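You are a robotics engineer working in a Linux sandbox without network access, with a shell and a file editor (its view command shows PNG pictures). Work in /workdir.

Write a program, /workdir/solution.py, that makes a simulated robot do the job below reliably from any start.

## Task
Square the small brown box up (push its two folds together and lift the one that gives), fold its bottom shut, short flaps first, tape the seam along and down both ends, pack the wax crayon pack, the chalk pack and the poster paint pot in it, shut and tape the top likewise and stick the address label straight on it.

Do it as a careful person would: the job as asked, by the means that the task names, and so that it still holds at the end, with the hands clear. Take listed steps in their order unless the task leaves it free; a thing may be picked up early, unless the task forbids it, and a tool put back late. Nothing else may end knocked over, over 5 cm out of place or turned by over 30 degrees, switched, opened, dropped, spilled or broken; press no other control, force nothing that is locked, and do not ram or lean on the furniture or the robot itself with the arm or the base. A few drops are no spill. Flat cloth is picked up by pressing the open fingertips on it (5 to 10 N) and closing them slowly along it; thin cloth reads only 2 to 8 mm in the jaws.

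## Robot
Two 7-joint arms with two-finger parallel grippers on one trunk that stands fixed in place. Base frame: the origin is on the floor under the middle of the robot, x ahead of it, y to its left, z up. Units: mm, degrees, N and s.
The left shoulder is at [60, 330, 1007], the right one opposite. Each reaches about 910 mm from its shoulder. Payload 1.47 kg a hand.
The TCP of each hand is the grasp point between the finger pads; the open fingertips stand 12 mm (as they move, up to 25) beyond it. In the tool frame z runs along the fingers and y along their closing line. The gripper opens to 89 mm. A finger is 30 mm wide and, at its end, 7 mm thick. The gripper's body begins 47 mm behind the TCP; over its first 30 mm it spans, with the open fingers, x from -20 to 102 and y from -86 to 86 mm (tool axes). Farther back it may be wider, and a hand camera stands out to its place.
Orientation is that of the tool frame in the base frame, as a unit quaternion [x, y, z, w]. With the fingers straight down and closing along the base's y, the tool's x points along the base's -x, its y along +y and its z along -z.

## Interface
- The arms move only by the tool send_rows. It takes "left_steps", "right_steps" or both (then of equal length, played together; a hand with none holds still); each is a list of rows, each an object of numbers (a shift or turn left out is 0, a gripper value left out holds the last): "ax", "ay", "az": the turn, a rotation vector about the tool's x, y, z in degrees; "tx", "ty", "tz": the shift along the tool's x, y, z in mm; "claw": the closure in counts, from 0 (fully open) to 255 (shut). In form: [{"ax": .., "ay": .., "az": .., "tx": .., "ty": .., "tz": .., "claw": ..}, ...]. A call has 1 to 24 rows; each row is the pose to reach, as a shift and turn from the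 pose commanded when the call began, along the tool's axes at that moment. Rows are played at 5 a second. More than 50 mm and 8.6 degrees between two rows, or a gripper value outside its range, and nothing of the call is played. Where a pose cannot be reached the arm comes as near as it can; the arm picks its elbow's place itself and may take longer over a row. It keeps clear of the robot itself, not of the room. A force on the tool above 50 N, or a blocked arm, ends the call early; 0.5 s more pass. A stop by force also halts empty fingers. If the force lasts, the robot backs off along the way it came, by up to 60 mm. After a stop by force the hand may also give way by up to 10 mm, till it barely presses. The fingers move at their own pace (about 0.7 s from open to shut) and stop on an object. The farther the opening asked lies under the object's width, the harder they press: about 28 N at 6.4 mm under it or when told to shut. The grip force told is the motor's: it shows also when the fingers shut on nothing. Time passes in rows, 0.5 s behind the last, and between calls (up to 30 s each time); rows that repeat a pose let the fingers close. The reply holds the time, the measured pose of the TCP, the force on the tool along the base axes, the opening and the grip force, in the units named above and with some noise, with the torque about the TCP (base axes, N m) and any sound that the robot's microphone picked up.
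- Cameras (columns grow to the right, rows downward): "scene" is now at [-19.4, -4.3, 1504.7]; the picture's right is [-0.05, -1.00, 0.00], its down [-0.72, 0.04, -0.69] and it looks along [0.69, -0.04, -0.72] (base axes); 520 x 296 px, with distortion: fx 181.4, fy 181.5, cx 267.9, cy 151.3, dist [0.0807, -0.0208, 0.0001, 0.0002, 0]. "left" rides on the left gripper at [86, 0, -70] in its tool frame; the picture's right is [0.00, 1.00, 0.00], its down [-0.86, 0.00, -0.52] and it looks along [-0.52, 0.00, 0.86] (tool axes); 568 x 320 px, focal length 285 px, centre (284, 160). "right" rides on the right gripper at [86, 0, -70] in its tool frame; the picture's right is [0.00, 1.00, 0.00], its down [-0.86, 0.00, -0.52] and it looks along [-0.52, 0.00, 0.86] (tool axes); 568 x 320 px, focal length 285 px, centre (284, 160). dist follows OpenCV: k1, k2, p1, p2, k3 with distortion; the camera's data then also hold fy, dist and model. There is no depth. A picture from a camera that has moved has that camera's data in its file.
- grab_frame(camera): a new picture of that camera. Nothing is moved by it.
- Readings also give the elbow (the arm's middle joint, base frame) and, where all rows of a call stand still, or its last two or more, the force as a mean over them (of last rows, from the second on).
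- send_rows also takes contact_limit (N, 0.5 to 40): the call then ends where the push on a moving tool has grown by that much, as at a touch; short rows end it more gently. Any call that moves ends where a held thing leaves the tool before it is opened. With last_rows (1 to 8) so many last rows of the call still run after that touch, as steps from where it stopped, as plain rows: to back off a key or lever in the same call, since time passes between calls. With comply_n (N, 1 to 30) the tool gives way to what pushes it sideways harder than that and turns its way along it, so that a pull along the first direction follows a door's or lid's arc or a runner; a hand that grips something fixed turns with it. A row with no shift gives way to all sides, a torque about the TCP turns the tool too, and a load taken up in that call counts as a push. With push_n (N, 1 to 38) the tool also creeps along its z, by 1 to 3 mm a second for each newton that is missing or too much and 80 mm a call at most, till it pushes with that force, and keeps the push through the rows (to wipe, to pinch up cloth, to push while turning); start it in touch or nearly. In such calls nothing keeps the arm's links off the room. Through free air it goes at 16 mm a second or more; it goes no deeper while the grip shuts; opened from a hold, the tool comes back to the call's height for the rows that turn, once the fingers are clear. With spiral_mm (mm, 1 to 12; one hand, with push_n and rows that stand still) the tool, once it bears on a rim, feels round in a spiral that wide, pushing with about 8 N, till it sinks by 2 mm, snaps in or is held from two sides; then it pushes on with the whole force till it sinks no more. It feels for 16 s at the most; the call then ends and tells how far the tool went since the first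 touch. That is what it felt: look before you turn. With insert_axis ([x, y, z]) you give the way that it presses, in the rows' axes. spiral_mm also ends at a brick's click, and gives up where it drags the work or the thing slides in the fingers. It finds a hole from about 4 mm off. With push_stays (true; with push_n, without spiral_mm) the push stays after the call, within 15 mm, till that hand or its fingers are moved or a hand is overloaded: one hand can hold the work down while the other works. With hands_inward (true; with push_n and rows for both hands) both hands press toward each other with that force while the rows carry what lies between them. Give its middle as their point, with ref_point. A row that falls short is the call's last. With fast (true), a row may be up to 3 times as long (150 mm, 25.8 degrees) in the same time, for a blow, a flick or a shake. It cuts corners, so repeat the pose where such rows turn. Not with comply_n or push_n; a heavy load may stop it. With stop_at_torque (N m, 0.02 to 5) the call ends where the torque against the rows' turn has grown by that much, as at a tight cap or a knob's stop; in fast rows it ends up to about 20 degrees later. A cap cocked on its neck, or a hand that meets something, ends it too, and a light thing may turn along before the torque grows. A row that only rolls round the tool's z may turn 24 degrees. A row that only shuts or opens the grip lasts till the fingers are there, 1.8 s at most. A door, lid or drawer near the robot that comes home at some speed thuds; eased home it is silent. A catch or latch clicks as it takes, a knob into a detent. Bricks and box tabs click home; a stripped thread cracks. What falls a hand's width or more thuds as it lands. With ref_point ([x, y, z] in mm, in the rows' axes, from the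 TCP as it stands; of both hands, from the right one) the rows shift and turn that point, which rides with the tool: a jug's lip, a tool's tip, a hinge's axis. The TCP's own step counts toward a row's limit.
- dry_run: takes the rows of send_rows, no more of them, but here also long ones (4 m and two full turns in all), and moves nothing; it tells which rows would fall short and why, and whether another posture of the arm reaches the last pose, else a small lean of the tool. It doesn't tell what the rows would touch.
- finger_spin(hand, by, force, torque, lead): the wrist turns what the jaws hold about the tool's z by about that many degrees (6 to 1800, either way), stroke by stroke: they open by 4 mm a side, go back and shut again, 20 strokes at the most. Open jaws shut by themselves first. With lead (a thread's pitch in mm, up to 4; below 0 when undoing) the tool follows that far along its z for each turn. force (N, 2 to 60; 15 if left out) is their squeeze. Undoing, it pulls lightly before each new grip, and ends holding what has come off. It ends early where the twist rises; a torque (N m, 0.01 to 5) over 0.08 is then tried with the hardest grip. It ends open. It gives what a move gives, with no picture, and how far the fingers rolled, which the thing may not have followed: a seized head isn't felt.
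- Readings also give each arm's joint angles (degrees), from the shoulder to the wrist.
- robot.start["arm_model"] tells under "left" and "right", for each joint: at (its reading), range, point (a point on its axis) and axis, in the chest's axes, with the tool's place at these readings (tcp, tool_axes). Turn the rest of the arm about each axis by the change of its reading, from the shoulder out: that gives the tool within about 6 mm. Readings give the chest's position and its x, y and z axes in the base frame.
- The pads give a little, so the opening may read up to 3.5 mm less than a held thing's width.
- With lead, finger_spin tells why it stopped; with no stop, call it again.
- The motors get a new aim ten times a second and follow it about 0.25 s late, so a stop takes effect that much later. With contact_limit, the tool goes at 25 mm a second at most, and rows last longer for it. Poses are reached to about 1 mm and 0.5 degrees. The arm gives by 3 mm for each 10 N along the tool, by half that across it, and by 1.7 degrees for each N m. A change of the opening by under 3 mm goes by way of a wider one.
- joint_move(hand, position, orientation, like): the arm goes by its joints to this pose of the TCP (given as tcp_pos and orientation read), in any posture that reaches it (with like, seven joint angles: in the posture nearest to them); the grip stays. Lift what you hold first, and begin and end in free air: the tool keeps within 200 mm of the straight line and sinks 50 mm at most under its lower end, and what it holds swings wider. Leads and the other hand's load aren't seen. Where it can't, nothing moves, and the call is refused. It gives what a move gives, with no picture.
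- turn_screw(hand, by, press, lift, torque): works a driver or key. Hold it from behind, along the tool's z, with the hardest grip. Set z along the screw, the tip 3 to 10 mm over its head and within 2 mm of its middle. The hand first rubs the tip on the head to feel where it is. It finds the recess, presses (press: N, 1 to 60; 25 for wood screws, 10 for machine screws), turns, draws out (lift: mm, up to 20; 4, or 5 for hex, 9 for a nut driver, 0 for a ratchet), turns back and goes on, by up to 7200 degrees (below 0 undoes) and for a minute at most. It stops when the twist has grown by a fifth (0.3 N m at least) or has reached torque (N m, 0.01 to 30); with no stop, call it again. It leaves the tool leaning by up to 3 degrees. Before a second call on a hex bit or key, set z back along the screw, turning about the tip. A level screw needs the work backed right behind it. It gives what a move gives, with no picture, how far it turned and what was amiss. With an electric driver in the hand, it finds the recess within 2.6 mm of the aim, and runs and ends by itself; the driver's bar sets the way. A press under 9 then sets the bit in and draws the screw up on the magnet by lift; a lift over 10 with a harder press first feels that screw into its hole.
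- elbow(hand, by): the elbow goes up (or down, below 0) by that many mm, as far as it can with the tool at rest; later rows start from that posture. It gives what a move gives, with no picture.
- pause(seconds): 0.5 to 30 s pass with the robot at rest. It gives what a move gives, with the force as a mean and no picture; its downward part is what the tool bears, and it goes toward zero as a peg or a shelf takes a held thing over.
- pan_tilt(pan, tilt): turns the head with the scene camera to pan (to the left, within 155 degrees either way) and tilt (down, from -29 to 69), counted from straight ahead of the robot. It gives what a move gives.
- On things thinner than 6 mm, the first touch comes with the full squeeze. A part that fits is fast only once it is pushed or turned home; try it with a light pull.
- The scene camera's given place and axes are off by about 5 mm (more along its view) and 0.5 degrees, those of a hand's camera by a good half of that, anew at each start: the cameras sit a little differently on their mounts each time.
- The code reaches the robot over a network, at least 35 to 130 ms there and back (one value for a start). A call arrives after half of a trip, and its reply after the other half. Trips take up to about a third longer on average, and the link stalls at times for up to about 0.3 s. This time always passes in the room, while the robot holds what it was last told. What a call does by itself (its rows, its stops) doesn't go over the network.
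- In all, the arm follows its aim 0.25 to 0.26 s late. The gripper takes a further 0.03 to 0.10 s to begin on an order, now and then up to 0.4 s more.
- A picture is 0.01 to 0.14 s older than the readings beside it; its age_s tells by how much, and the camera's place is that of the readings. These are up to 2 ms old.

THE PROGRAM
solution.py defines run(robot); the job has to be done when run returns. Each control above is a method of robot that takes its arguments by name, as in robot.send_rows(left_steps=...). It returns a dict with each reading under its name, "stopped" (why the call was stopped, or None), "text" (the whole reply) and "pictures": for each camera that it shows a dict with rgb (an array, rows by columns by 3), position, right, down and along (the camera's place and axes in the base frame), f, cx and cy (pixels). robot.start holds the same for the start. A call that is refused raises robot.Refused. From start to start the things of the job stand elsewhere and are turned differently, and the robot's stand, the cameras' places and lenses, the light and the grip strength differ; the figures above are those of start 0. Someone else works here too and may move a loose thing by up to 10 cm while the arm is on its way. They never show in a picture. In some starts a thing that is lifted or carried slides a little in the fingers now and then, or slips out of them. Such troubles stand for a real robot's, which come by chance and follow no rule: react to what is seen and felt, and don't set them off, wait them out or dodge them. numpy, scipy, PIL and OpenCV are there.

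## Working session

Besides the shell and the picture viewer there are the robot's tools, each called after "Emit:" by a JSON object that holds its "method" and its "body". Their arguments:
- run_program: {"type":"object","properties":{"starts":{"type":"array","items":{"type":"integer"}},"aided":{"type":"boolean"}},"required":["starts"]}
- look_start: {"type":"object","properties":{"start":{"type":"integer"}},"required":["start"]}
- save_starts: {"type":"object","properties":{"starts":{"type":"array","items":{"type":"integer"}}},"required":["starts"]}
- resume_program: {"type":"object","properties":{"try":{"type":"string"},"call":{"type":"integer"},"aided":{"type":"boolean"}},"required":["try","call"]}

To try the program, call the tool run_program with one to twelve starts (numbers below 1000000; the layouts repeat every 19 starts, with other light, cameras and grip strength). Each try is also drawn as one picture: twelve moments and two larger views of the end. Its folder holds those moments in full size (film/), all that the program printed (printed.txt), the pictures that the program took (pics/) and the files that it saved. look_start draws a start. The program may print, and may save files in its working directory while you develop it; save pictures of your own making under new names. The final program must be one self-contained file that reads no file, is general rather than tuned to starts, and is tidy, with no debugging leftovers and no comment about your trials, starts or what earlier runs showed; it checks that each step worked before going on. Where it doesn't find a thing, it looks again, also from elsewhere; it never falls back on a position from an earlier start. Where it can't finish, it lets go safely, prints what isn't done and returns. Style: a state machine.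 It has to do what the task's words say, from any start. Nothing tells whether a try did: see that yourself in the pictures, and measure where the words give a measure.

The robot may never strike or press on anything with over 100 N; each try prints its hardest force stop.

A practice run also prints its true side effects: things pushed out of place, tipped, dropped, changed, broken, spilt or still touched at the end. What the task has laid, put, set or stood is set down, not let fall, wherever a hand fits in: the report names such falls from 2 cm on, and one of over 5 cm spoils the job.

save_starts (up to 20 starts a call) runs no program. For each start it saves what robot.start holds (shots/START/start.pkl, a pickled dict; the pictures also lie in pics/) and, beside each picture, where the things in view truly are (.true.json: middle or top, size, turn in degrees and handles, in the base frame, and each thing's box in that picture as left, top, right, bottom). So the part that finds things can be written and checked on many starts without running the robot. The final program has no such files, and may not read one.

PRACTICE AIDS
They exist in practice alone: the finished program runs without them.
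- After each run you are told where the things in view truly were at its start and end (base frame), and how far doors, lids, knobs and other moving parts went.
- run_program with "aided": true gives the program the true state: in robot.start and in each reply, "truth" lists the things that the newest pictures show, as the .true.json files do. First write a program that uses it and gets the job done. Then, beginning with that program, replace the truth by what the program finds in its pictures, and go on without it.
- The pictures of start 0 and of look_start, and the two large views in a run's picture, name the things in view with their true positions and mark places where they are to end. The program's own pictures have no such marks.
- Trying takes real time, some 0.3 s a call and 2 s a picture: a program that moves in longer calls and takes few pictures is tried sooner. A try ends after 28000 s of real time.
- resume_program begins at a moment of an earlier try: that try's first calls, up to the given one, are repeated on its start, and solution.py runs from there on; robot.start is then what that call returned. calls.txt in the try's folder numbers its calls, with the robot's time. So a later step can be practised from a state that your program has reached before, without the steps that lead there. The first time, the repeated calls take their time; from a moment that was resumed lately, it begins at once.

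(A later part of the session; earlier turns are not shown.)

```bash
cd /workdir; ls; ls runs | tail -8; cat dev/x4.py; wc -l src/*.py
```

```text
all_scene.png
dev
m.png
m2.png
pics
runs
shots
solution.py
src
start0
054_start26
055_start20
056_start23
057_start20
057_start23
057_start26
058_start20
059_start20

def tape(self):
    arms, at = self.arms, self.gun_on_box; Dev.state = "tape"
    arms.go("right", [at(-150, 30, 5), at(-104, 25, -5)], step=25, swing=6, gently=True)
    arms.rest(3); w = arms.force("right")[2]; log("EXP weight", w, "grip", arms.readings["right_gripper_force"])
    self.look("right")
    arms.go("right", at(-104, 14, -5), step=3)
    h = 14
    while arms.force("right")[2] - w < 1.2:
        h -= 0.7; arms.go("right", [at(-104, h, -5)] * 3, loaded=True); arms.rest(1)
    s = -104
    for f, d in ((2.5, 6), (3, 8), (3.5, 8), (4, 8), (4.5, 8), (3.5, 18), (3, 18), (2.5, 18), (2, 18), (1.5, 18)):
        log("EXP push", f)
        arms.go("right", [at(s, h, -5)] * 6 + [at(s + d, h, -5)], step=2, loaded=True, push=-f * Z); s += d
        if f == 2.5: log(arms.readings["text"])
        arms.rest(1)
    arms.go("right", at(s, 60, -5)); 
    arms.move(right=self.gun_aloft(), step=25)
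    arms.shift("left", 60 * Z); arms.go("left", self.box_view("left")); self.look("left")
    raise Halt()
Job.tape = tape
wrap_state("tape")
  416 src/a_geometry.py
  153 src/b_arms.py
  187 src/c_vision.py
  711 src/d_job.py
 1467 total
```

```bash
cd /workdir; cat src/a_geometry.py src/b_arms.py
```

```text
"""Square up, tape, fill, shut and label a small cardboard box with two arms.

The job is a state machine (class Job). Arms moves the hands, Eyes finds the things in the
pictures of the two hand cameras. Units: mm, degrees and N, in the robot's base frame.
"""
import functools
import itertools
import re
from collections import Counter
from dataclasses import dataclass, field, replace
from typing import NamedTuple

import cv2
import numpy as np
from scipy.optimize import least_squares
from scipy.spatial.transform import Rotation

HANDS = ("left", "right")
X, Y, Z = np.eye(3)


class Trouble(Exception):
    """A step did not work out."""


def need(condition, complaint):
    if not condition:
        raise Trouble(complaint)


# ---------------------------------------------------------------- geometry

def sin(angle):
    return np.sin(np.radians(angle))


def cos(angle):
    return np.cos(np.radians(angle))


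def wrap(angle, period=360.0):
    return (angle + period / 2) % period - period / 2


def norm(vector):
    return float(np.linalg.norm(vector))


def unit(vector):
    return np.asarray(vector, float) / norm(vector)


def heading(angle):
    return np.array([cos(angle), sin(angle), 0.0])


def bearing(vector):
    return float(np.degrees(np.arctan2(vector[1], vector[0])))


def at_height(point, z):
    return np.array([point[0], point[1], z], float)


def turn(axis, angle):
    return Rotation.from_rotvec(unit(axis) * np.radians(angle)).as_matrix()


def frame(z, x):
    """Tool axes: fingers along z, the camera's side as near to x as can be."""
    z = unit(z)
    x = unit(x - z * (x @ z))
    return np.column_stack([x, np.cross(z, x), z])


def upright(angle, tilt=0.0):
    """Fingers down, the camera toward the heading, the fingers tilted that way too."""
    return frame(-Z, heading(angle)) @ turn(Y, tilt)


class Pose(NamedTuple):
    p: np.ndarray
    R: np.ndarray

    def shifted(self, shift):
        return Pose(self.p + shift, self.R)

    def backed(self, distance):
        return self.shifted(-distance * self.R[:, 2])

    def at_height(self, z):
        return Pose(at_height(self.p, z), self.R)

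    def turn_to(self, other):
        return Rotation.from_matrix(self.R.T @ other.R).as_rotvec(degrees=True)

    def toward(self, other, share):
        part = Rotation.from_rotvec(share * self.turn_to(other), degrees=True).as_matrix()
        return Pose(self.p + share * (other.p - self.p), self.R @ part)


# ---------------------------------------------------------------- the robot's shape

FULL_OPENING = 89.0
SHOULDERS = {"left": np.array([60.0, 330.0, 1007.0]), "right": np.array([60.0, -330.0, 1007.0])}
EASY_SPAN = 622.0
CAMERA_PLACE = np.array([86.0, 0.0, -70.0])
CAMERA_AXES = np.column_stack([Y, unit([-0.856, 0, -0.517]), unit([-0.517, 0, 0.856])])


def span(hand, pose):
    """The shortest distance from shoulder to wrist centre with which the arm gets to the pose."""
    offset = pose.backed(247).p - SHOULDERS[hand]
    along = offset @ pose.R[:, 2]
    return float(np.hypot(np.sqrt(offset @ offset - along ** 2) - 76, along))


def finger_length(opening):
    """How far the fingertips stand beyond the TCP."""
    return float(np.sqrt(57 ** 2 - (opening / 2 - 7) ** 2) - 30.6)


def hand_blocks(opening):
    """The hand as blocks in its tool frame, each given by two opposite corners."""
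    tip, half = finger_length(opening), opening / 2
    knuckle = np.interp(opening, [0, 53, FULL_OPENING], [52, 75, 88])
    finger = np.array([[(-15, half, tip - 44), (15, half + 6.5, tip)],
                       [(-10, half + 6.5, tip - 46), (10, half + 13, tip - 10)],
                       [(-14, half + 8, tip - 62), (14, (half + 18 + knuckle) / 2, tip - 46)],
                       [(-14, 10, tip - 88), (14, knuckle, tip - 62)]])
    rest = np.array([[(-22, -52, -100), (32, 52, -47)], [(-55, -20, -120), (-22, 20, -82)],
                     [(75, -22, -98), (112, 22, -66)], [(-44, -48, -300), (44, 48, -100)]])
    return np.concatenate([finger, finger * [1, -1, 1], rest])


@functools.cache
def hand_points(opening):
    """Points all over the hand, in its tool frame."""
    points = []
    for low, high in hand_blocks(opening):
        counts = np.minimum(np.abs(high - low) // 14 + 2, 7).astype(int)
        points += itertools.product(*map(np.linspace, low, high, counts))
    return np.array(points)


def fingertips_at(point, R, opening=0.0):
    """The pose with the middle between the fingertips at the point."""
    return Pose(np.asarray(point, float), R).backed(finger_length(opening))


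def touching(point, R, direction):
    """The pose in which the shut fingertips, pushing along the direction, meet a face at the point."""
    x, y, z = np.abs(R.T @ direction)
    lead = max(15 * x + 6.5 * y, 10 * x + 13 * y - 10 * z)
    return fingertips_at(point - lead * direction, R)


def looking(eye, target, angle):
    """The pose in which the hand's camera, on the hand's side toward the heading, faces a target."""
    along = unit(np.subtract(target, eye))
    right = heading(angle - 90)
    right = unit(right - along * (right @ along))
    R = np.column_stack([right, np.cross(along, right), along]) @ CAMERA_AXES.T
    return Pose(eye - R @ CAMERA_PLACE, R)


def reachable(hand, poses, spare=0.0):
    """The first of the poses that the arm reaches with ease."""
    pose = next((pose for pose in poses if span(hand, pose) < EASY_SPAN - spare), None)
    need(pose, f"the {hand} hand cannot reach far enough")
    return pose


def within_reach(hand, pose, spare=0.0):
    """The pose, drawn toward the shoulder as far as the arm needs."""
    inward = unit(at_height(SHOULDERS[hand] - pose.p, 0))
    return reachable(hand, (pose.shifted(step * inward) for step in range(0, 900, 5)), spare)


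def view_from_above(hand, target, height, angle):
    """A view of the target from that far above it, as nearly straight down as the arm can."""
    inward = unit(at_height(SHOULDERS[hand] - target, 0))
    return reachable(hand, (looking(target + height * Z + step * inward, target, angle) for step in range(0, 900, 15)))


# ---------------------------------------------------------------- the things
# Each kind tells its shape, as convex solids with a tint, how far it may differ from a good
# guess (SPREAD, for each argument of varied) and which turns to try on a poor one (TURNS).

TABLE = 730.0                           # height of the table top
CARD = 3.5                              # thickness of the cardboard
FLAP = 76.0                             # from a flap's crease to its edge
HALF_LENGTH, HALF_WIDTH = 111.75, 76.75  # from the box's middle to the middles of its walls
TUBE = 253.0                            # from flap edge to flap edge
SHUT_HEIGHT = 105.0                     # of the box with both sides shut
ROLLER = 12.0                           # radius of the tape gun's roller
FLOOR = 8.0                             # thickness of the shut bottom
CRAYONS, CHALK, POT = "wax crayon pack", "chalk pack", "poster paint pot"
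LABEL, FEEDER, MAT, ROLL = "address label", "label feeder", "mat", "tape roll"
SIZES = {CRAYONS: (95, 55, 22), CHALK: (86, 48, 36), POT: (48, 48, 56),
         LABEL: (167, 72.5, 0), FEEDER: (118, 120, 75), MAT: (320, 420, 2)}
TINTS = {CRAYONS: "yellow", CHALK: "teal", POT: "white", LABEL: "white", MAT: "blue"}


def rectangle(length, width):
    return np.array([[1, 1, 0], [-1, 1, 0], [-1, -1, 0], [1, -1, 0]]) * [length / 2, width / 2, 0]


def circle(diameter):
    angles = np.arange(0, 360, 15)
    return np.column_stack([cos(angles), sin(angles), 0 * angles]) * diameter / 2


def swept(points, *shifts):
    """The corners of the solid that the points fill when moved by all mixes of the shifts."""
    for shift in shifts:
        points = np.vstack([points, points + shift])
    return points


def card(middle, half_edge, way):
    """The corners of a piece of cardboard that runs some way from the middle of one edge."""
    through = CARD * unit(np.cross(half_edge, way))
    return swept(middle - half_edge - through / 2, 2 * half_edge, through, way)


@dataclass
class Thing:
    """A block on the table: the middle of its foot, the heading of its length, its size."""
    name: str
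    foot: np.ndarray
    angle: float
    size: tuple

    SPREAD = (30, 30, 20)
    TURNS = property(lambda self: (0,) if self.name in (POT, MAT) else range(-84, 96, 12))

    def varied(self, x, y, angle):
        return replace(self, foot=self.foot + [x, y, 0], angle=self.angle + angle)

    def shape(self):
        if self.name == POT:
            return [("white", self.top + circle(self.size[0]))]
        outline = self.foot + rectangle(*self.size[:2]) @ turn(Z, self.angle).T
        return [(TINTS[self.name], swept(outline, self.size[2] * Z))]

    @property
    def middle(self):
        return self.foot

    @property
    def top(self):
        return self.foot + self.size[2] * Z

    def distance(self, points):
        half = np.array(self.size) / 2
        outside = np.abs((points - self.foot - half[2] * Z) @ turn(Z, self.angle)) - half
        if self.name in (POT, ROLL):
            outside[:, :2] = [[0, -np.inf]] + (np.hypot(*(outside + half)[:, :2].T) - half[0])[:, None]
        gaps = np.linalg.norm(np.maximum(outside, 0), axis=1) + np.minimum(outside.max(axis=1), 0)
        return float(gaps.min())


@dataclass
class Tube:
    """The box on its side: its left fold, the heading of its folds, and how far it is opened."""
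    fold: np.ndarray
    angle: float
    opened: float = 2.0

    name = "box"
    SPREAD = property(lambda self: (30, 30, 20, 15)[:3 + (self.opened > 10)])
    TURNS = range(-45, 46, 5)

    def varied(self, x, y, angle, opened=0.0):
        fold = self.middle + [x, y, 0] + 187 * heading(self.angle + angle + 90)
        return Tube(fold, self.angle + angle, self.opened + opened)

    def shape(self):
        away, wall = heading(self.angle), 150 * (cos(self.opened) * self.right + sin(self.opened) * Z)
        return [("brown", swept(self.fold - length / 2 * away + inset * self.right,
                                length * away, (224 - 2 * inset) * self.right, wall, 2 * CARD * Z))
                for length, inset in ((TUBE - 2 * FLAP, 0), (TUBE, 4))]

    @property
    def right(self):
        return heading(self.angle - 90)

    @property
    def middle(self):
        return self.fold + 187 * self.right


@dataclass
class Box:
    """The standing box. Its seam runs along `along`, from the far end to the near end.

    The upper flaps are "far" and "near" (short), "left" and "right" (long); 90 degrees is shut.
    """
    foot: np.ndarray
    angle: float
    bottom_up: bool
    shear: float = 0.0
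    flaps: dict = field(default_factory=lambda: dict.fromkeys(("far", "near", "left", "right"), 0.0))

    name = "box"
    TURNS = range(-30, 31, 6)

    @property
    def SPREAD(self):
        return (30, 30, 10, 8 if self.shear else 2, *(20 if folded < 60 else 1 for folded in self.flaps.values()))

    def varied(self, x, y, angle, shear=0.0, *folds):
        flaps = {**self.flaps, **{flap: self.flaps[flap] + fold for flap, fold in zip(self.flaps, folds)}}
        return Box(self.foot + [x, y, 0], self.angle + angle, self.bottom_up, self.shear + shear, flaps)

    def shape(self):
        walls, lower_flaps, upper_flaps = [], [], []
        for flap, folded in self.flaps.items():
            crease, inward = self.crease(flap)
            if flap in ("far", "near"):
                half, inward = HALF_WIDTH - CARD / 2, turn(Z, self.shear) @ inward
            else:
                half = HALF_LENGTH - CARD / 2
                crease = crease - (inward @ self.across) * HALF_WIDTH * sin(self.shear) * self.along
            edge, top = np.cross(Z, inward), self.point()[2]
            walls.append(card(at_height(crease, top - 2), half * edge, (4 - SHUT_HEIGHT) * Z))
            lower_flaps.append(card(at_height(crease, self.foot[2] + top - 2 - crease[2]), (half - 3) * edge, FLAP * Z))
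            upper_flaps.append(card(crease, (half - 3) * edge, FLAP * (inward * sin(folded) + Z * cos(folded))))
        return [("brown", solid) for solid in [np.vstack(walls), *[np.vstack(lower_flaps)] * self.bottom_up, *upper_flaps]]

    @property
    def middle(self):
        return self.foot

    @property
    def along(self):
        return heading(self.angle + 90)

    @property
    def across(self):
        return heading(self.angle)

    @property
    def height(self):
        return SHUT_HEIGHT + (74 if self.bottom_up else 0)

    def point(self, along=0.0, across=0.0, up=0.0):
        """A point given from the middle of the shut upper face."""
        return self.foot + along * self.along + across * self.across + (self.height + up) * Z

    def crease(self, flap, offset=0.0):
        """A point on the flap's crease, and the level direction in which the flap shuts."""
        if flap in ("far", "near"):
            side = 1 if flap == "near" else -1
            shift = offset * heading(self.angle + self.shear)
            return self.point(side * HALF_LENGTH, 0, -6) + shift, -side * self.along
        side = 1 if flap == "left" else -1
        return self.point(offset, side * HALF_WIDTH * cos(self.shear), -2), -side * self.across

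    def on_flap(self, flap, folded, radius, offset=0.0):
        """A point on the flap's outer face, and the directions out along the flap and into it."""
        crease, inward = self.crease(flap, offset)
        out = inward * sin(folded) + Z * cos(folded)
        into = inward * cos(folded) - Z * sin(folded)
        return crease + radius * out - CARD / 2 * into, out, into

    def leaning(self, along, across, camera):
        """Fingers down, the wrist leaning by these angles, the camera toward a direction."""
        lean = np.tan(np.radians([along, across]))
        return frame(-Z - lean[0] * self.along - lean[1] * self.across, camera)

    def block(self):
        return Thing("box", self.foot, self.angle + 90, (245, 185, self.height + FLAP))


@dataclass
class Gun:
    """The tape gun on its side: its roller's middle and the heading from handle to roller."""
    roller: np.ndarray
    angle: float

    name = "tape gun"
    SPREAD = (30, 30, 20)
    TURNS = range(-48, 49, 8)

    def varied(self, x, y, angle):
        roller = self.middle + [x, y, 0] + turn(Z, self.angle + angle) @ [140, -40, 0]
        return Gun(roller, self.angle + angle)

    def shape(self):
        handle, hub = self.point(-229.5, 33, -10) + rectangle(132, 20.5) @ turn(Z, self.angle).T, self.point(-106.7, 60, 27)
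        return [("red", swept(handle, 25 * Z)), ("orange", swept(hub + circle(107), -54 * Z)), ("hub", hub + circle(75))]

    @property
    def middle(self):
        return self.point(-140, 40)

    def point(self, ahead, aside, up=0.0):
        return self.roller + turn(Z, self.angle) @ [ahead, aside, up]

    @staticmethod
    def grasp(tilt):
        """The hand's pose on the handle, in the gun's own frame."""
        return Pose(np.array([-178, 33, 1 + min(tilt, 20) / 6]), upright(0, tilt))

    def hand(self, grasp, up=0.0, roll=0.0):
        """The pose of the hand that holds the gun lifted from here and rolled about its length."""
        return Pose(self.point(*grasp.p) + up * Z, turn(Z, self.angle) @ turn(X, roll) @ grasp.R)

    def tilt_needed(self):
        return next((tilt for tilt in (0, 10, 20, 30) if span("right", self.hand(self.grasp(tilt), 25)) < EASY_SPAN), 40)

    def blocks(self):
        return [Thing(ROLL, self.point(-106.7, 60, -29), self.angle, (108, 108, 60)),
                Thing("gun", self.point(-135, 20, -29), self.angle, (310, 70, 50))]


# ---------------------------------------------------------------- moving

class Arms:
    """Moves the hands through poses of the base frame and keeps the newest readings."""

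    ROWS = 24

    def __init__(self, robot):
        self.robot = robot
        self.readings = dict(robot.start)
        self.aim = {hand: self.pose(hand) for hand in HANDS}
        self.carrying = set()
        self.heard = []

    def call(self, control, **arguments):
        try:
            reply = getattr(self.robot, control)(**arguments)
        except self.robot.Refused as refusal:
            raise Trouble(f"{control} was refused: {refusal}") from refusal
        self.readings.update(reply)
        for sounds in re.findall(r"heard: (.*)", reply.get("text", "")):
            self.heard += re.findall(r"\w+", sounds)
        return reply

    def pose(self, hand):
        R = Rotation.from_quat(self.readings[hand + "_orientation"]).as_matrix()
        return Pose(np.array(self.readings[hand + "_tcp_pos"], float), R)

    def force(self, hand):
        return np.array(self.readings[hand + "_contact_force"], float)

    def opening(self, hand):
        return float(self.readings[hand + "_gripper_width"])

    def picture(self, hand):
        return self.call("grab_frame", camera=hand)["pictures"][hand]

    def rest(self, seconds=0.5):
        self.call("pause", seconds=seconds)

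    def move(self, left=None, right=None, openings=None, step=40.0, swing=7.5, gently=False,
             touch=None, loaded=False, push=None):
        """Go straight through the poses (one or a list for each hand); True if a touch ended it.

        openings gives a hand one opening, or one for each of its poses. A loaded move goes on
        from the pose last aimed at, and so keeps the push that the hand has. push is a force
        that the one moving hand keeps up on its way.
        """
        goals = {hand: [poses] if isinstance(poses, Pose) else list(poses)
                 for hand, poses in zip(HANDS, (left, right)) if poses is not None}
        if not loaded:
            self.aim.update({hand: self.pose(hand) for hand in goals})
        stages = []
        for i in range(max(map(len, goals.values()))):
            stage = {}
            for hand, poses in goals.items():
                wanted = np.atleast_1d((openings or {}).get(hand, np.nan))
                stage[hand] = poses[min(i, len(poses) - 1)], wanted[min(i, len(wanted) - 1)]
            stages.append(stage)
        options = {"contact_limit": touch} if touch else {}
        rows, hitches = self.rows_through(stages, step, swing, gently), 0
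        while rows:
            if push is not None:
                options = self.pushing(*goals, push)
            reply = self.send(rows[:self.ROWS], **options)
            why = reply["stopped"] or ""
            if not why and "out of reach" not in reply["text"]:
                self.aim.update({hand: pose for hand, (pose, _) in rows[:self.ROWS][-1].items()})
                rows = rows[self.ROWS:]
                continue
            self.aim.update({hand: self.pose(hand) for hand in goals})
            if "as much as" in why:
                return True
            self.excuse(why, reply["text"], hitches)
            hitches += 1
            done = int(re.search(r"row (\d+)", why or reply["text"]).group(1))
            rows = self.rows_through(rows[min(done, len(rows) - 1):], step, swing, False)
        return False

    def pushing(self, hand, force):
        return {"push_n": norm(force), "insert_axis": [float(value) for value in unit(force) @ self.aim[hand].R]}

    def excuse(self, why, text, hitches):
        """Let a move go on after a stop that did no harm."""
        if not why:
            short = re.search(r"short by ([\d.]+) mm and ([\d.]+) degrees", text)
            need(short and float(short.group(1)) < 12 and float(short.group(2)) < 5 and hitches < 3,
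                 "a pose was out of reach")
            return
        need("left the tool" in why and hitches < 3, why.split(";")[0])
        for hand in self.carrying:
            need(f"{hand} hand" not in why or self.opening(hand) > 2, f"the {hand} hand lost its load")

    def rows_through(self, stages, step, swing, gently):
        """Cut the way through the stages into rows."""
        rows, start = [], dict(self.aim)
        for stage in stages:
            length = max(max(norm(pose.p - start[hand].p) / step, norm(start[hand].turn_to(pose)) / swing)
                         for hand, (pose, _) in stage.items())
            count = max(1, int(np.ceil(length * (np.pi / 2 if gently else 1))))
            for share in np.arange(1, count + 1) / count:
                share = (1 - cos(180 * share)) / 2 if gently else share
                rows.append({hand: (start[hand].toward(pose, share), opening)
                             for hand, (pose, opening) in stage.items()})
            start = {hand: pose for hand, (pose, _) in stage.items()}
        return rows

    def send(self, rows, **options):
        for hand in rows[0]:
            aim, steps = self.aim[hand], []
            for pose, opening in (row[hand] for row in rows):
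                values = [*(aim.R.T @ (pose.p - aim.p)), *aim.turn_to(pose)]
                steps.append(dict(zip(("tx", "ty", "tz", "ax", "ay", "az"), map(float, values))))
                if not np.isnan(opening):
                    steps[-1]["claw"] = float(np.clip(255 * (1 - opening / FULL_OPENING), 0, 255))
            options[hand + "_steps"] = steps
        return self.call("send_rows", **options)

    def go(self, hand, poses, opening=np.nan, **options):
        """Move one hand."""
        return self.move(**{hand: poses}, openings={hand: opening}, **options)

    def shift(self, hand, shift, **options):
        return self.go(hand, self.pose(hand).shifted(shift), **options)

    def grip(self, hand, opening):
        """Set the fingers (0 squeezes) and tell the opening they came to."""
        self.carrying.discard(hand)
        self.go(hand, self.aim[hand], opening, loaded=True)
        return self.opening(hand)

    def press(self, hand, force, rows=8):
        """Push down with this force, and go on pushing till the hand is moved."""
        for _ in range(4):
            reply = self.send([{hand: (self.aim[hand], np.nan)}] * rows, push_stays=True, **self.pushing(hand, -force * Z))
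            self.aim[hand] = self.pose(hand)
            if not reply["stopped"] and self.force(hand)[2] > 0.7 * force:
                return
        raise Trouble(f"the {hand} hand found nothing to press on")

    def lower_elbow(self, hand, height):
        self.call("elbow", hand=hand, by=float(height - self.readings[hand + "_elbow"][2]))
        need(self.readings[hand + "_elbow"][2] < height + 25, f"the {hand} elbow did not come down")

    def swing(self, hand, pose, joints):
        """Go by the joints to a pose in free air, in the posture nearest to these joint angles."""
        reply = self.call("joint_move", hand=hand, position=[float(value) for value in pose.p],
                          orientation=[float(value) for value in Rotation.from_matrix(pose.R).as_quat()],
                          like=list(joints))
        self.aim[hand] = self.pose(hand)
        need(not reply["stopped"] and norm(self.aim[hand].p - pose.p) < 15, f"the {hand} arm was held up")
```

```bash
cd /workdir; cat src/c_vision.py; sed -n 1,260p src/d_job.py
```

```text
# ---------------------------------------------------------------- seeing

def tinted(rgb, tint):
    """How much each pixel has of the tint; it drops by about 1 across a clear edge."""
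    total = rgb.sum(axis=-1) + 12
    red, green, blue = np.moveaxis(rgb, -1, 0) / total
    return {"brown": lambda: (red - blue) / 0.14,
            "orange": lambda: np.maximum(red - blue, 0) / 0.22,
            "blue": lambda: (blue - red) / 0.25,
            "yellow": lambda: np.maximum(green - blue, 0.06) / 0.25,
            "teal": lambda: np.maximum(green - red, 0) * (green > 0.85 * blue) / 0.12,
            "red": lambda: (red - green) / 0.25,
            "hub": lambda: (red - green) / 0.15,
            "white": lambda: np.log(rgb.min(axis=-1) + 4) / 0.3}[tint]()


class Outline(NamedTuple):
    """Spots on a shape's outline in one view, each at a share of the way between two corners."""
    first: np.ndarray
    second: np.ndarray
    share: np.ndarray
    outward: np.ndarray
    tint: np.ndarray

    def points(self, shape):
        corners = np.vstack([solid for _, solid in shape])
        return corners[self.first] + self.share[:, None] * (corners[self.second] - corners[self.first])


class View:
    """A picture of a hand camera, with the hands blanked out."""

    def __init__(self, picture, mount, hands):
        self.position = np.array(picture["position"], float)
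        self.axes = np.column_stack([picture[axis] for axis in ("right", "down", "along")])
        self.focus, self.centre = picture["f"], np.array([picture["cx"], picture["cy"]]) - 0.5
        self.mount = mount              # how the camera sits off its stated place: shift and turn
        self.rgb = cv2.GaussianBlur(np.float32(picture["rgb"]), (0, 0), 0.8)
        self.tints = {}
        hidden = np.zeros(self.rgb.shape[:2], np.uint8)
        for pose, opening in hands:
            for low, high in hand_blocks(opening):
                corners = swept(low, *np.diag(high - low)) @ pose.R.T + pose.p
                if ((corners - self.position) @ self.axes[:, 2]).min() > 15:
                    cv2.fillConvexPoly(hidden, cv2.convexHull(np.int32(self.project(corners))), 1)
        self.rgb[cv2.dilate(hidden, np.ones((11, 11))) > 0] = np.nan

    def project(self, points):
        axes = self.axes @ Rotation.from_rotvec(self.mount[3:], degrees=True).as_matrix()
        local = (points - self.position) @ axes - self.mount[:3]
        return self.centre + self.focus * local[..., :2] / np.maximum(local[..., 2:], 5)

    def sample(self, tint, pixels):
        """The tint at these pixels; not a number where nothing is seen."""
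        if tint not in self.tints:
            self.tints[tint] = np.float32(tinted(self.rgb, tint))
        return cv2.remap(self.tints[tint], np.float32(pixels), None, cv2.INTER_LINEAR,
                         borderMode=cv2.BORDER_CONSTANT, borderValue=np.nan)

    def outline(self, shape, pitch):
        """Spots that many pixels apart, wherever no solid of the same tint or a later one is in the way."""
        pixels = [self.project(solid) for _, solid in shape]
        hulls = [cv2.convexHull(np.float32(corners), returnPoints=False)[:, 0] for corners in pixels]
        rims = [corners[hull] for corners, hull in zip(pixels, hulls)]
        sides = [np.roll(rim, -1, axis=0) - rim for rim in rims]
        lengths = [np.linalg.norm(side, axis=1) + 1e-9 for side in sides]
        normals = [side[:, ::-1] * [1, -1] / length[:, None] for side, length in zip(sides, lengths)]
        spots, first_corner = [], 0
        for i, (tint, solid) in enumerate(shape):
            ends = np.cumsum(lengths[i])
            way = np.linspace(0, ends[-1], int(np.clip(ends[-1] / pitch, 4, 300)), endpoint=False) + 1e-6
            side = np.minimum(np.searchsorted(ends, way), len(ends) - 1)
            share = 1 - (ends[side] - way) / lengths[i][side]
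            beside = rims[i][side] + share[:, None] * sides[i][side] + 1.5 * normals[i][side]
            free = np.ones(len(way), bool)
            for j, (other, _) in enumerate(shape):
                if j > i or j < i and other == tint:
                    depth = ((beside[:, None] - rims[j]) * normals[j]).sum(axis=2).max(axis=1)
                    free &= depth > (0 if other == tint else 4)
            side, corners = side[free], first_corner + hulls[i]
            spots.append((corners[side], np.roll(corners, -1)[side], share[free], normals[i][side], np.full(len(side), tint)))
            first_corner += len(solid)
        return Outline(*map(np.concatenate, zip(*spots)))

    def profiles(self, outline, pixels):
        """The tints at pixels given for each spot of the outline."""
        values = np.full(pixels.shape[:2], np.nan)
        for tint in set(outline.tint):
            values[outline.tint == tint] = self.sample(tint, pixels[outline.tint == tint])
        return values

    def edges(self, shape, reach):
        """The outline, and for each spot: whether it is seen, and the edge's pixel and clarity."""
        outline = self.outline(shape, 5)
        pixels = self.project(outline.points(shape))
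        offsets = np.arange(-reach - 2, reach + 2.1, 0.5)
        profiles = self.profiles(outline, pixels[:, None] + offsets[:, None] * outline.outward[:, None])
        drops = profiles[:, :-6] - profiles[:, 6:]
        peaks = (drops[:, 1:-1] >= drops[:, :-2]) & (drops[:, 1:-1] > drops[:, 2:])
        clarity, offsets = np.where(peaks, np.clip(drops[:, 1:-1], 0, 1), 0), offsets[4:-4]
        best = np.argmax(clarity * (1 - 0.3 * np.abs(offsets) / reach), axis=1)
        seen = ~np.isnan(drops[:, len(offsets) // 2 + 1])
        return outline, seen, pixels + offsets[best, None] * outline.outward, clarity[np.arange(len(best)), best] * seen


class Eyes:
    """Finds things by laying the outlines of their shapes on the edges in the pictures."""

    MOUNT_SPREAD = (3, 3, 4, 0.3, 0.3, 0.3)

    def __init__(self):
        self.mounts = np.zeros((2, 6))

    def view(self, arms, hand):
        picture = arms.picture(hand)
        return View(picture, self.mounts[HANDS.index(hand)], [(arms.pose(side), arms.opening(side)) for side in HANDS])

    def fit(self, views, things, calibrate=False, reaches=(12, 8, 5, 3, 2)):
        """The things, moved to fit the views best; calibrating, the cameras' mounts are fitted too."""
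        spreads = [thing.SPREAD for thing in things] + [2 * self.MOUNT_SPREAD] * calibrate
        spread, cuts = np.concatenate(spreads), np.cumsum([len(part) for part in spreads])

        def varied(values):
            parts = np.split(values * spread, cuts)
            if calibrate:
                self.mounts[:] = parts[len(things)].reshape(2, 6)
            return [thing.varied(*part) for thing, part in zip(things, parts)]

        def shape(values):
            return [solid for thing in varied(values) for solid in thing.shape()]

        def misfits(values):
            now = shape(values)
            return np.concatenate([
                ((view.project(outline.points(now)) - pixels) * outline.outward).sum(axis=1) * (clarity > 0.25) * clarity
                for view, (outline, _, pixels, clarity) in zip(views, found)] + [2 * values])

        values = np.zeros(len(spread))
        if calibrate:
            values[-12:] = self.mounts.ravel() / spread[-12:]
        for reach in reaches:
            found = [view.edges(shape(values), reach) for view in views]
            values = least_squares(misfits, values, loss="cauchy", f_scale=reach / 3, max_nfev=6).x
        return varied(values)

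    @staticmethod
    def support(views, thing):
        """Which share of the thing's outline lies on edges; what no view shows half of counts less."""
        found = [view.edges(thing.shape(), 2)[1::2] for view in views]
        shown = max(seen.mean() for seen, _ in found)
        return sum((clarity > 0.35).sum() for _, clarity in found) / max(1, sum(seen.sum() for seen, _ in found)) * min(1, shown / 0.5)

    @staticmethod
    def candidates(views, guess, extent, turns):
        """The likeliest places within the extent (x and y) around a guess, the best first."""
        tiles = [np.linspace(-half, half, 2 * int(np.ceil(half / 90)) + 1)[1::2] for half in extent]
        steps = [np.arange(-half / len(tile), half / len(tile) + 1, 6) for half, tile in zip(extent, tiles)]
        shifts = np.array(list(itertools.product(*steps, [0])))
        found = []
        for x, y, angle in itertools.product(*tiles, turns):
            shape, scores = guess.varied(x, y, angle).shape(), np.zeros(len(shifts))
            for view in views:
                outline = view.outline(shape, 12)
                pixels = view.project(outline.points(shape)[:, None] + shifts)
                inside, outside = (view.profiles(outline, pixels + side * outline.outward[:, None]) for side in (-4, 4))
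                scores += np.nansum(np.clip(inside - outside, -1, 1), axis=0) / max(1, len(pixels))
            found.append((scores.max(), *(shifts[scores.argmax(), :2] + [x, y]), angle))
        return [guess.varied(*place) for _, *place in sorted(found, reverse=True)]

    def best_fit(self, views, guess, extent):
        """The support and the fit of the thing, sought near the guess and then within the extent."""
        fits = []
        for within, turns in (((24, 24), (0,)), (extent, guess.TURNS)):
            for start in self.candidates(views, guess, within, turns)[:3]:
                fit = self.fit(views, [start])[0]
                fits.append((self.support(views, fit), fit))
            best = max(fits, key=lambda pair: pair[0])
            if best[0] > 0.78:
                break
        return best

    def find(self, views, guess, extent=(140, 140)):
        """The thing as the views show it, or None."""
        support, fit = self.best_fit(views, guess, extent)
        return fit if support > 0.6 else None


# ---------------------------------------------------------------- the job

HOME = {"left": Pose(np.array([590.0, 330.0, 1060.0]), upright(0)),
        "right": Pose(np.array([480.0, -470.0, 1070.0]), upright(0))}
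LEVEL = Pose(np.array([700.0, 330.0, 1000.0]), upright(0, 80))    # here the left wrist is bent upward
EDGEWISE = Pose(np.array([620.0, 170.0, 980.0]), frame(X, Y))
BY_THE_GUN = Pose(np.array([580.0, -470.0, 1060.0]), upright(-60))
PLAIN_POSTURE = (0, 0, 0, 90, 0, 90, 0)
WINGED_POSTURE = (-40, 14, 43, 89, -9, 81, 3)
PINCH_POSTURE = (45, 0, 0, 143, -100, 80, 52)
GUN_POSTURE = (15, 15, -40, 90, 10, 80, 40)
LABEL_POSTURE = (60, 39, -35, 136, 31, -70, 103)
WORK_X, WORK_Y, WORK_ANGLE = 625.0, (-255.0, -190.0), 57.0   # where both arms get at all of the box
GOODS = (CRAYONS, CHALK, POT)
RECOVERY = {"fetch": "free_hands", "pass_on": "free_hands", "pack": "free_hands", "take_gun": "take_gun"}


class Job:
    """The state machine: each state does one step, checks it and names the next state."""

    def __init__(self, arms, eyes):
        self.arms, self.eyes = arms, eyes
        self.state = "survey"
        self.tube = self.box = self.gun = self.gun_home = self.gun_grasp = self.grasp = self.work_place = self.mat = None
        self.taped, self.skew = False, 0
        self.things = {}
        self.packed = []
        self.setbacks = Counter()

    def run(self):
        while self.state:
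            try:
                self.state = getattr(self, self.state)()
            except Trouble as trouble:
                print(f"{self.state}: {trouble}")
                self.setbacks[self.state] += 1
                if self.state not in RECOVERY or self.setbacks[self.state] > 3:
                    return self.give_up()
                self.state = RECOVERY[self.state]

    def give_up(self):
        print("Not done:", self.state)

    def free_hands(self):
        arms = self.arms
        for hand in HANDS:
            need(arms.opening(hand) < 2 or hand not in arms.carrying, "a hand is still full")
            arms.grip(hand, 20)
        return "fetch"

    # ---- helpers

    def look(self, *hands):
        return [self.eyes.view(self.arms, hand) for hand in hands]

    def seek(self, hand, views, guess, extent=(140, 140)):
        """Find a thing in the views or, failing that, with this hand's camera from other places."""
        angle = bearing(self.arms.pose(hand).R[:, 1]) + 90
        elsewhere = [guess.middle + shift for shift in (0 * X, 110 * Y, -110 * Y, -110 * X)]
        while not (found := self.eyes.find(views, guess, extent)):
            need(elsewhere, f"the {guess.name} is nowhere to be seen")
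            view = view_from_above(hand, at_height(elsewhere.pop(0), TABLE), 480, angle)
            self.arms.go(hand, [within_reach(hand, self.arms.pose(hand).at_height(view.p[2])), view], gently=True)
            views = self.look(hand)
        return found

    def go_home(self, hand, by_way_of=()):
        """Take the hand to its rest, and undo the elbow's drift."""
        self.arms.go(hand, [*by_way_of, HOME[hand]])
        self.arms.swing(hand, HOME[hand], PLAIN_POSTURE)

    def box_view(self, hand):
        box = self.box
        if hand == "left":
            return looking(box.point(260, 0, 230), box.point(20, 0, -40), box.angle - 90)
        return looking(box.point(0, -200, 280), box.point(0, 0, -50), box.angle - 180)

    def observe_box(self, *hands):
        """Take these hands to their views of the box, and measure it anew."""
        self.arms.move(**{hand: self.box_view(hand) for hand in hands}, gently=True,
                       openings=dict.fromkeys(hands, FULL_OPENING))
        self.box = self.seek(hands[-1], self.look(*hands), self.box)
        return self.box

    def obstacles(self, but=None):
        things = [thing for name, thing in self.things.items() if name != but]
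        return things + self.gun.blocks() + ([self.box.block()] if self.box else [])

    def room(self, pose, opening, but=None, load=np.empty((0, 3))):
        """How far the hand in this pose, with a load's points, stays from the things around."""
        points = np.vstack([hand_points(opening), load]) @ pose.R.T + pose.p
        return min(thing.distance(points) for thing in self.obstacles(but))

    # ---- states

    def survey(self):
        """Look the table over; views of the flat box from several sides calibrate the hand cameras."""
        arms, eyes = self.arms, self.eyes
        for hand in ("right", "left"):
            arms.swing(hand, HOME[hand], PLAIN_POSTURE)
        arms.move(left=looking([660, 120, 1200], [660, 120, 0], 0), gently=True,
                  right=looking([660, -400, 1230], [660, -400, 0], 0), openings=dict.fromkeys(HANDS, FULL_OPENING))
        views = overview = self.look("right", "left")
        tube = self.seek("right", overview[:1], Tube(np.array([690, -80, TABLE + 2]), 0), (90, 180))
        for hand, sides in (("right", ((75, 0), (-75, 0))), ("left", ((-70, 270), (80, 270)))):
            for angle, aside in sides:
                view = looking(tube.middle + [-50, aside, 420], tube.middle + aside / 4 * Y, angle)
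                arms.go(hand, [arms.pose(hand)._replace(R=upright(0, 20)), within_reach(hand, view)], gently=True)
                views = views + self.look(hand)
            self.go_home(hand)
        mat = eyes.best_fit(overview, Thing(MAT, at_height(tube.middle, TABLE), 0, SIZES[MAT]), (80, 80))[1]
        self.mat, self.tube = eyes.fit(views, [mat, tube], calibrate=True)
        self.work_place = np.array([max(WORK_X, self.mat.foot[0] - 75), np.clip(self.mat.foot[1] + 28, *WORK_Y), self.mat.top[2]])

        beside_mat = Gun(np.array([860, self.mat.foot[1] - 330, TABLE + 29]), 15)
        self.gun = self.gun_home = self.seek("right", overview[:1], beside_mat, (150, 120))
        for name in (*GOODS, LABEL):
            guess = Thing(name, np.array([730, 130, TABLE + (name == LABEL) * SIZES[FEEDER][2]]), 0, SIZES[name])
            self.things[name] = self.seek("left", overview, guess, (220, 260))
        label = self.things[LABEL]
        self.things[FEEDER] = Thing(FEEDER, at_height(label.foot, TABLE), label.angle, SIZES[FEEDER])
        return "straighten"

    def fold_fingers(self, angle):
        """Both hands' poses, facing this heading, on the mat just outside the flat box's folds."""
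        tube = self.tube
        axes, away = turn(Z, angle), heading(tube.angle)
        spare = abs(sin(angle - tube.angle)) * tube.right
        lefts = [touching(tube.fold - 15 * tube.right - 14 * spare + shift * away,
                          axes @ turn(Y, -pitch) @ turn(X, -10) @ upright(0), -Z)
                 for pitch in (28, 34, 40, 46) for shift in (5, -15, 25)]
        rights = [touching(tube.fold + 402 * tube.right + 8 * spare + shift * away,
                           axes @ turn(Y, -pitch) @ turn(X, 2) @ upright(-90), -Z)
                  for pitch in (0, 8, 16, 24) for shift in (-8, -25, 12)]
        return [max(poses, key=lambda pose: min(self.room(pose, 0), 12, EASY_SPAN + 12 - span(hand, pose.shifted(60 * Z))))
                for hand, poses in zip(HANDS, (lefts, rights))]

    def meet_folds(self, angle):
        """Stand a finger beside each fold of the flat box, and bring both up to it."""
        arms = self.arms
        for _ in range(3):
            left, right = self.fold_fingers(angle)
            arms.move(left=within_reach("left", left.shifted(150 * Z)), gently=True,
                      right=within_reach("right", right.shifted(170 * Z)), openings=dict.fromkeys(HANDS, FULL_OPENING))
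            was, self.tube = self.tube, self.seek("right", self.look("right", "left"), self.tube)
            if norm(self.tube.fold - was.fold) < 25:
                break
        tube = self.tube
        left, right = self.fold_fingers(angle + tube.angle - was.angle)
        left, right = left.shifted(1.5 * Z), right.shifted(6.5 * Z)
        arms.move(left=[within_reach("left", left.shifted(110 * Z)), left.shifted(60 * Z), left.shifted(20 * Z)],
                  right=[within_reach("right", right.shifted(110 * Z)), right.shifted(60 * Z), right.shifted(20 * Z)],
                  openings=dict.fromkeys(HANDS, 0))
        need(not arms.move(left=left, right=right, touch=4), "a finger came down on the box")
        left, right = left.shifted(12 * tube.right), right.shifted(-13 * tube.right)
        arms.move(left=left, right=right, step=6)
        return left, right

    def straighten(self):
        """If the flat box lies askew or cramped, turn it to the mat's middle between two fingers."""
        arms, goal = self.arms, Tube(self.mat.top - 15 * X + 187 * heading(87), -3.0)
        if -15 < self.tube.angle < 6 and min(self.room(pose, 0) for pose in self.fold_fingers(self.tube.angle)) > 5:
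            return "square_up"
        left, right = self.meet_folds(goal.angle)
        tube = self.tube

        def carried(pose):
            offset = pose.backed(-finger_length(0)).p - tube.middle
            return [fingertips_at(tube.middle + share * (goal.middle - tube.middle)
                                  + turn(Z, share * (goal.angle - tube.angle)) @ offset, pose.R)
                    for share in np.linspace(0, 1, 9)]

        arms.move(left=carried(left), right=carried(right.shifted(-14 * tube.right)), step=10, loaded=True)
        apart = {"left": -12 * goal.right, "right": 14 * goal.right}
        arms.move(**{hand: [arms.pose(hand).shifted(apart[hand] + up * Z) for up in (1, 60)] for hand in HANDS}, step=20)
        self.tube = goal
        return "square_up"

    def square_up(self):
        """Push the two folds of the flat box together and lift the right one, which gives."""
        arms = self.arms
        left, right = self.meet_folds(self.tube.angle)
        tube = self.tube

        def lifted(angle, squeeze, higher=0):
            return right.shifted((150 * sin(angle) + higher) * Z - (150 * (1 - cos(angle)) + squeeze) * tube.right)

        arms.move(left=left.shifted(-1.7 * Z), right=right)     # any higher, and the fold would lock
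        arms.go("right", lifted(0, 26), step=8, loaded=True)
        push = arms.force("right") @ tube.right
        need(push > 6, "the folds slipped from the fingers")
        firm = np.clip(26 * (28 + 3 * self.setbacks["square_up"]) / push, 35, 70)
        arms.go("right", lifted(0, firm), step=5, loaded=True)
        arms.go("right", lifted(12, firm), step=3, loaded=True)
        arms.go("right", [lifted(20, 0.75 * firm, -3), lifted(30, 0.55 * firm, -3), lifted(45, 24, -4)], step=8, loaded=True)
        if arms.force("right") @ tube.right > 19:
            arms.go("right", [lifted(30, 24), lifted(0, 20), lifted(0, -8)], step=6, loaded=True)
            raise Trouble("the fold did not give")
        for arcs, seconds in (([(60, 24, -5), (76, 24, -5)], 8), ([(62, 9, 3), (50, -5, 5), (40, -22, 5)], 4)):
            arms.go("right", [lifted(*arc) for arc in arcs], step=10, loaded=True)
            arms.rest(seconds)
        arms.move(left=left.shifted(-10 * tube.right + 50 * Z), step=20,
                  right=arms.pose("right").shifted(20 * tube.right + 80 * Z))
        arms.move(left=[arms.pose("left").backed(130), HOME["left"]], openings=dict.fromkeys(HANDS, FULL_OPENING),
                  right=[arms.pose("right").at_height(1000),
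                         view_from_above("right", tube.middle - 30 * tube.right, 450, tube.angle)], gently=True)
        self.tube = self.seek("right", self.look("right"), replace(tube, opened=44.0))
        need(self.tube.opened > 25, "the box stayed flat")
        return "stand_up"

    @staticmethod
    def tube_section(opened):
        """The corners of the box's section and the pinch of its upper flap, from its left fold."""
        wall = np.array([0, -150 * cos(opened), 150 * sin(opened)])
        corners = np.array([0 * Y, -224 * Y, wall, wall - 224 * Y])
        R = np.column_stack([-Y, -Z, X]) @ turn(Y, 30) @ turn(Z, 180)
        return corners, Pose(wall + [10 - TUBE / 2, -70, CARD / 2], R)

    def stand_up(self):
        """Bend the box past square so that it stays open, and stand it with its bottom up."""
        arms, tube = self.arms, self.tube

        def holding(fold, axes, opened):
            pinch = self.tube_section(opened)[1]
            return Pose(fold + axes @ pinch.p, axes @ pinch.R)

        start = tube.fold + CARD * Z
        pinch = holding(start, turn(Z, tube.angle), tube.opened)
        arms.go("right", HOME["right"])
        arms.swing("right", Pose(np.array([520.0, -220.0, 1020.0]), self.tube_section(0)[1].R), PINCH_POSTURE)
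        arms.go("right", pinch.backed(70), 46, gently=True)
        arms.go("right", pinch, step=20)
        need(1.5 < arms.grip("right", 0) < 7, "the fingers missed the flap")
        arms.carrying.add("right")
        fold = np.array([660, tube.middle[1] + 40, start[2] + 1])
        arms.go("right", [holding(start + share * (fold - start) + 2 * Z,
                                  turn(Z, tube.angle * (1 - share)) @ turn(X, -64 * share), tube.opened)
                          for share in np.linspace(0, 1, 9)[1:]], step=20, swing=5)
        bends = [holding(fold - 2 * Z, turn(X, -roll), opened)
                 for opened, roll in ((60, 58), (79, 48), (100, 37), (118, 27), (133, 18))]
        arms.go("right", bends, step=12, swing=5, loaded=True)
        arms.rest(25)                   # the creases take a set only in time
        arms.go("right", bends[3:0:-1], step=12, swing=5, loaded=True)

        corners = self.tube_section(79)[0]
        middle = corners.mean(axis=0)
        corners = np.vstack([corners + TUBE / 2 * X, corners - TUBE / 2 * X]) - middle
        start = fold + turn(X, -48) @ middle

        def carried(share, height):
            axes = turn(Z, WORK_ANGLE * share) @ turn(Y, 90 * share) @ turn(X, -48 * (1 - share))
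            z = self.work_place[2] + height - (corners @ axes.T)[:, 2].min()
            return holding(at_height(start + share * (self.work_place - start), z) - axes @ middle, axes, 79)

        arms.go("right", [carried(share, 30) for share in np.linspace(0, 1, 11)] + [carried(1, 12)], step=20, swing=5)
        need(arms.go("right", carried(1, -10), touch=3), "the box did not come to stand")
        arms.grip("right", 40)
        arms.go("right", arms.pose("right").backed(65), step=20)
```

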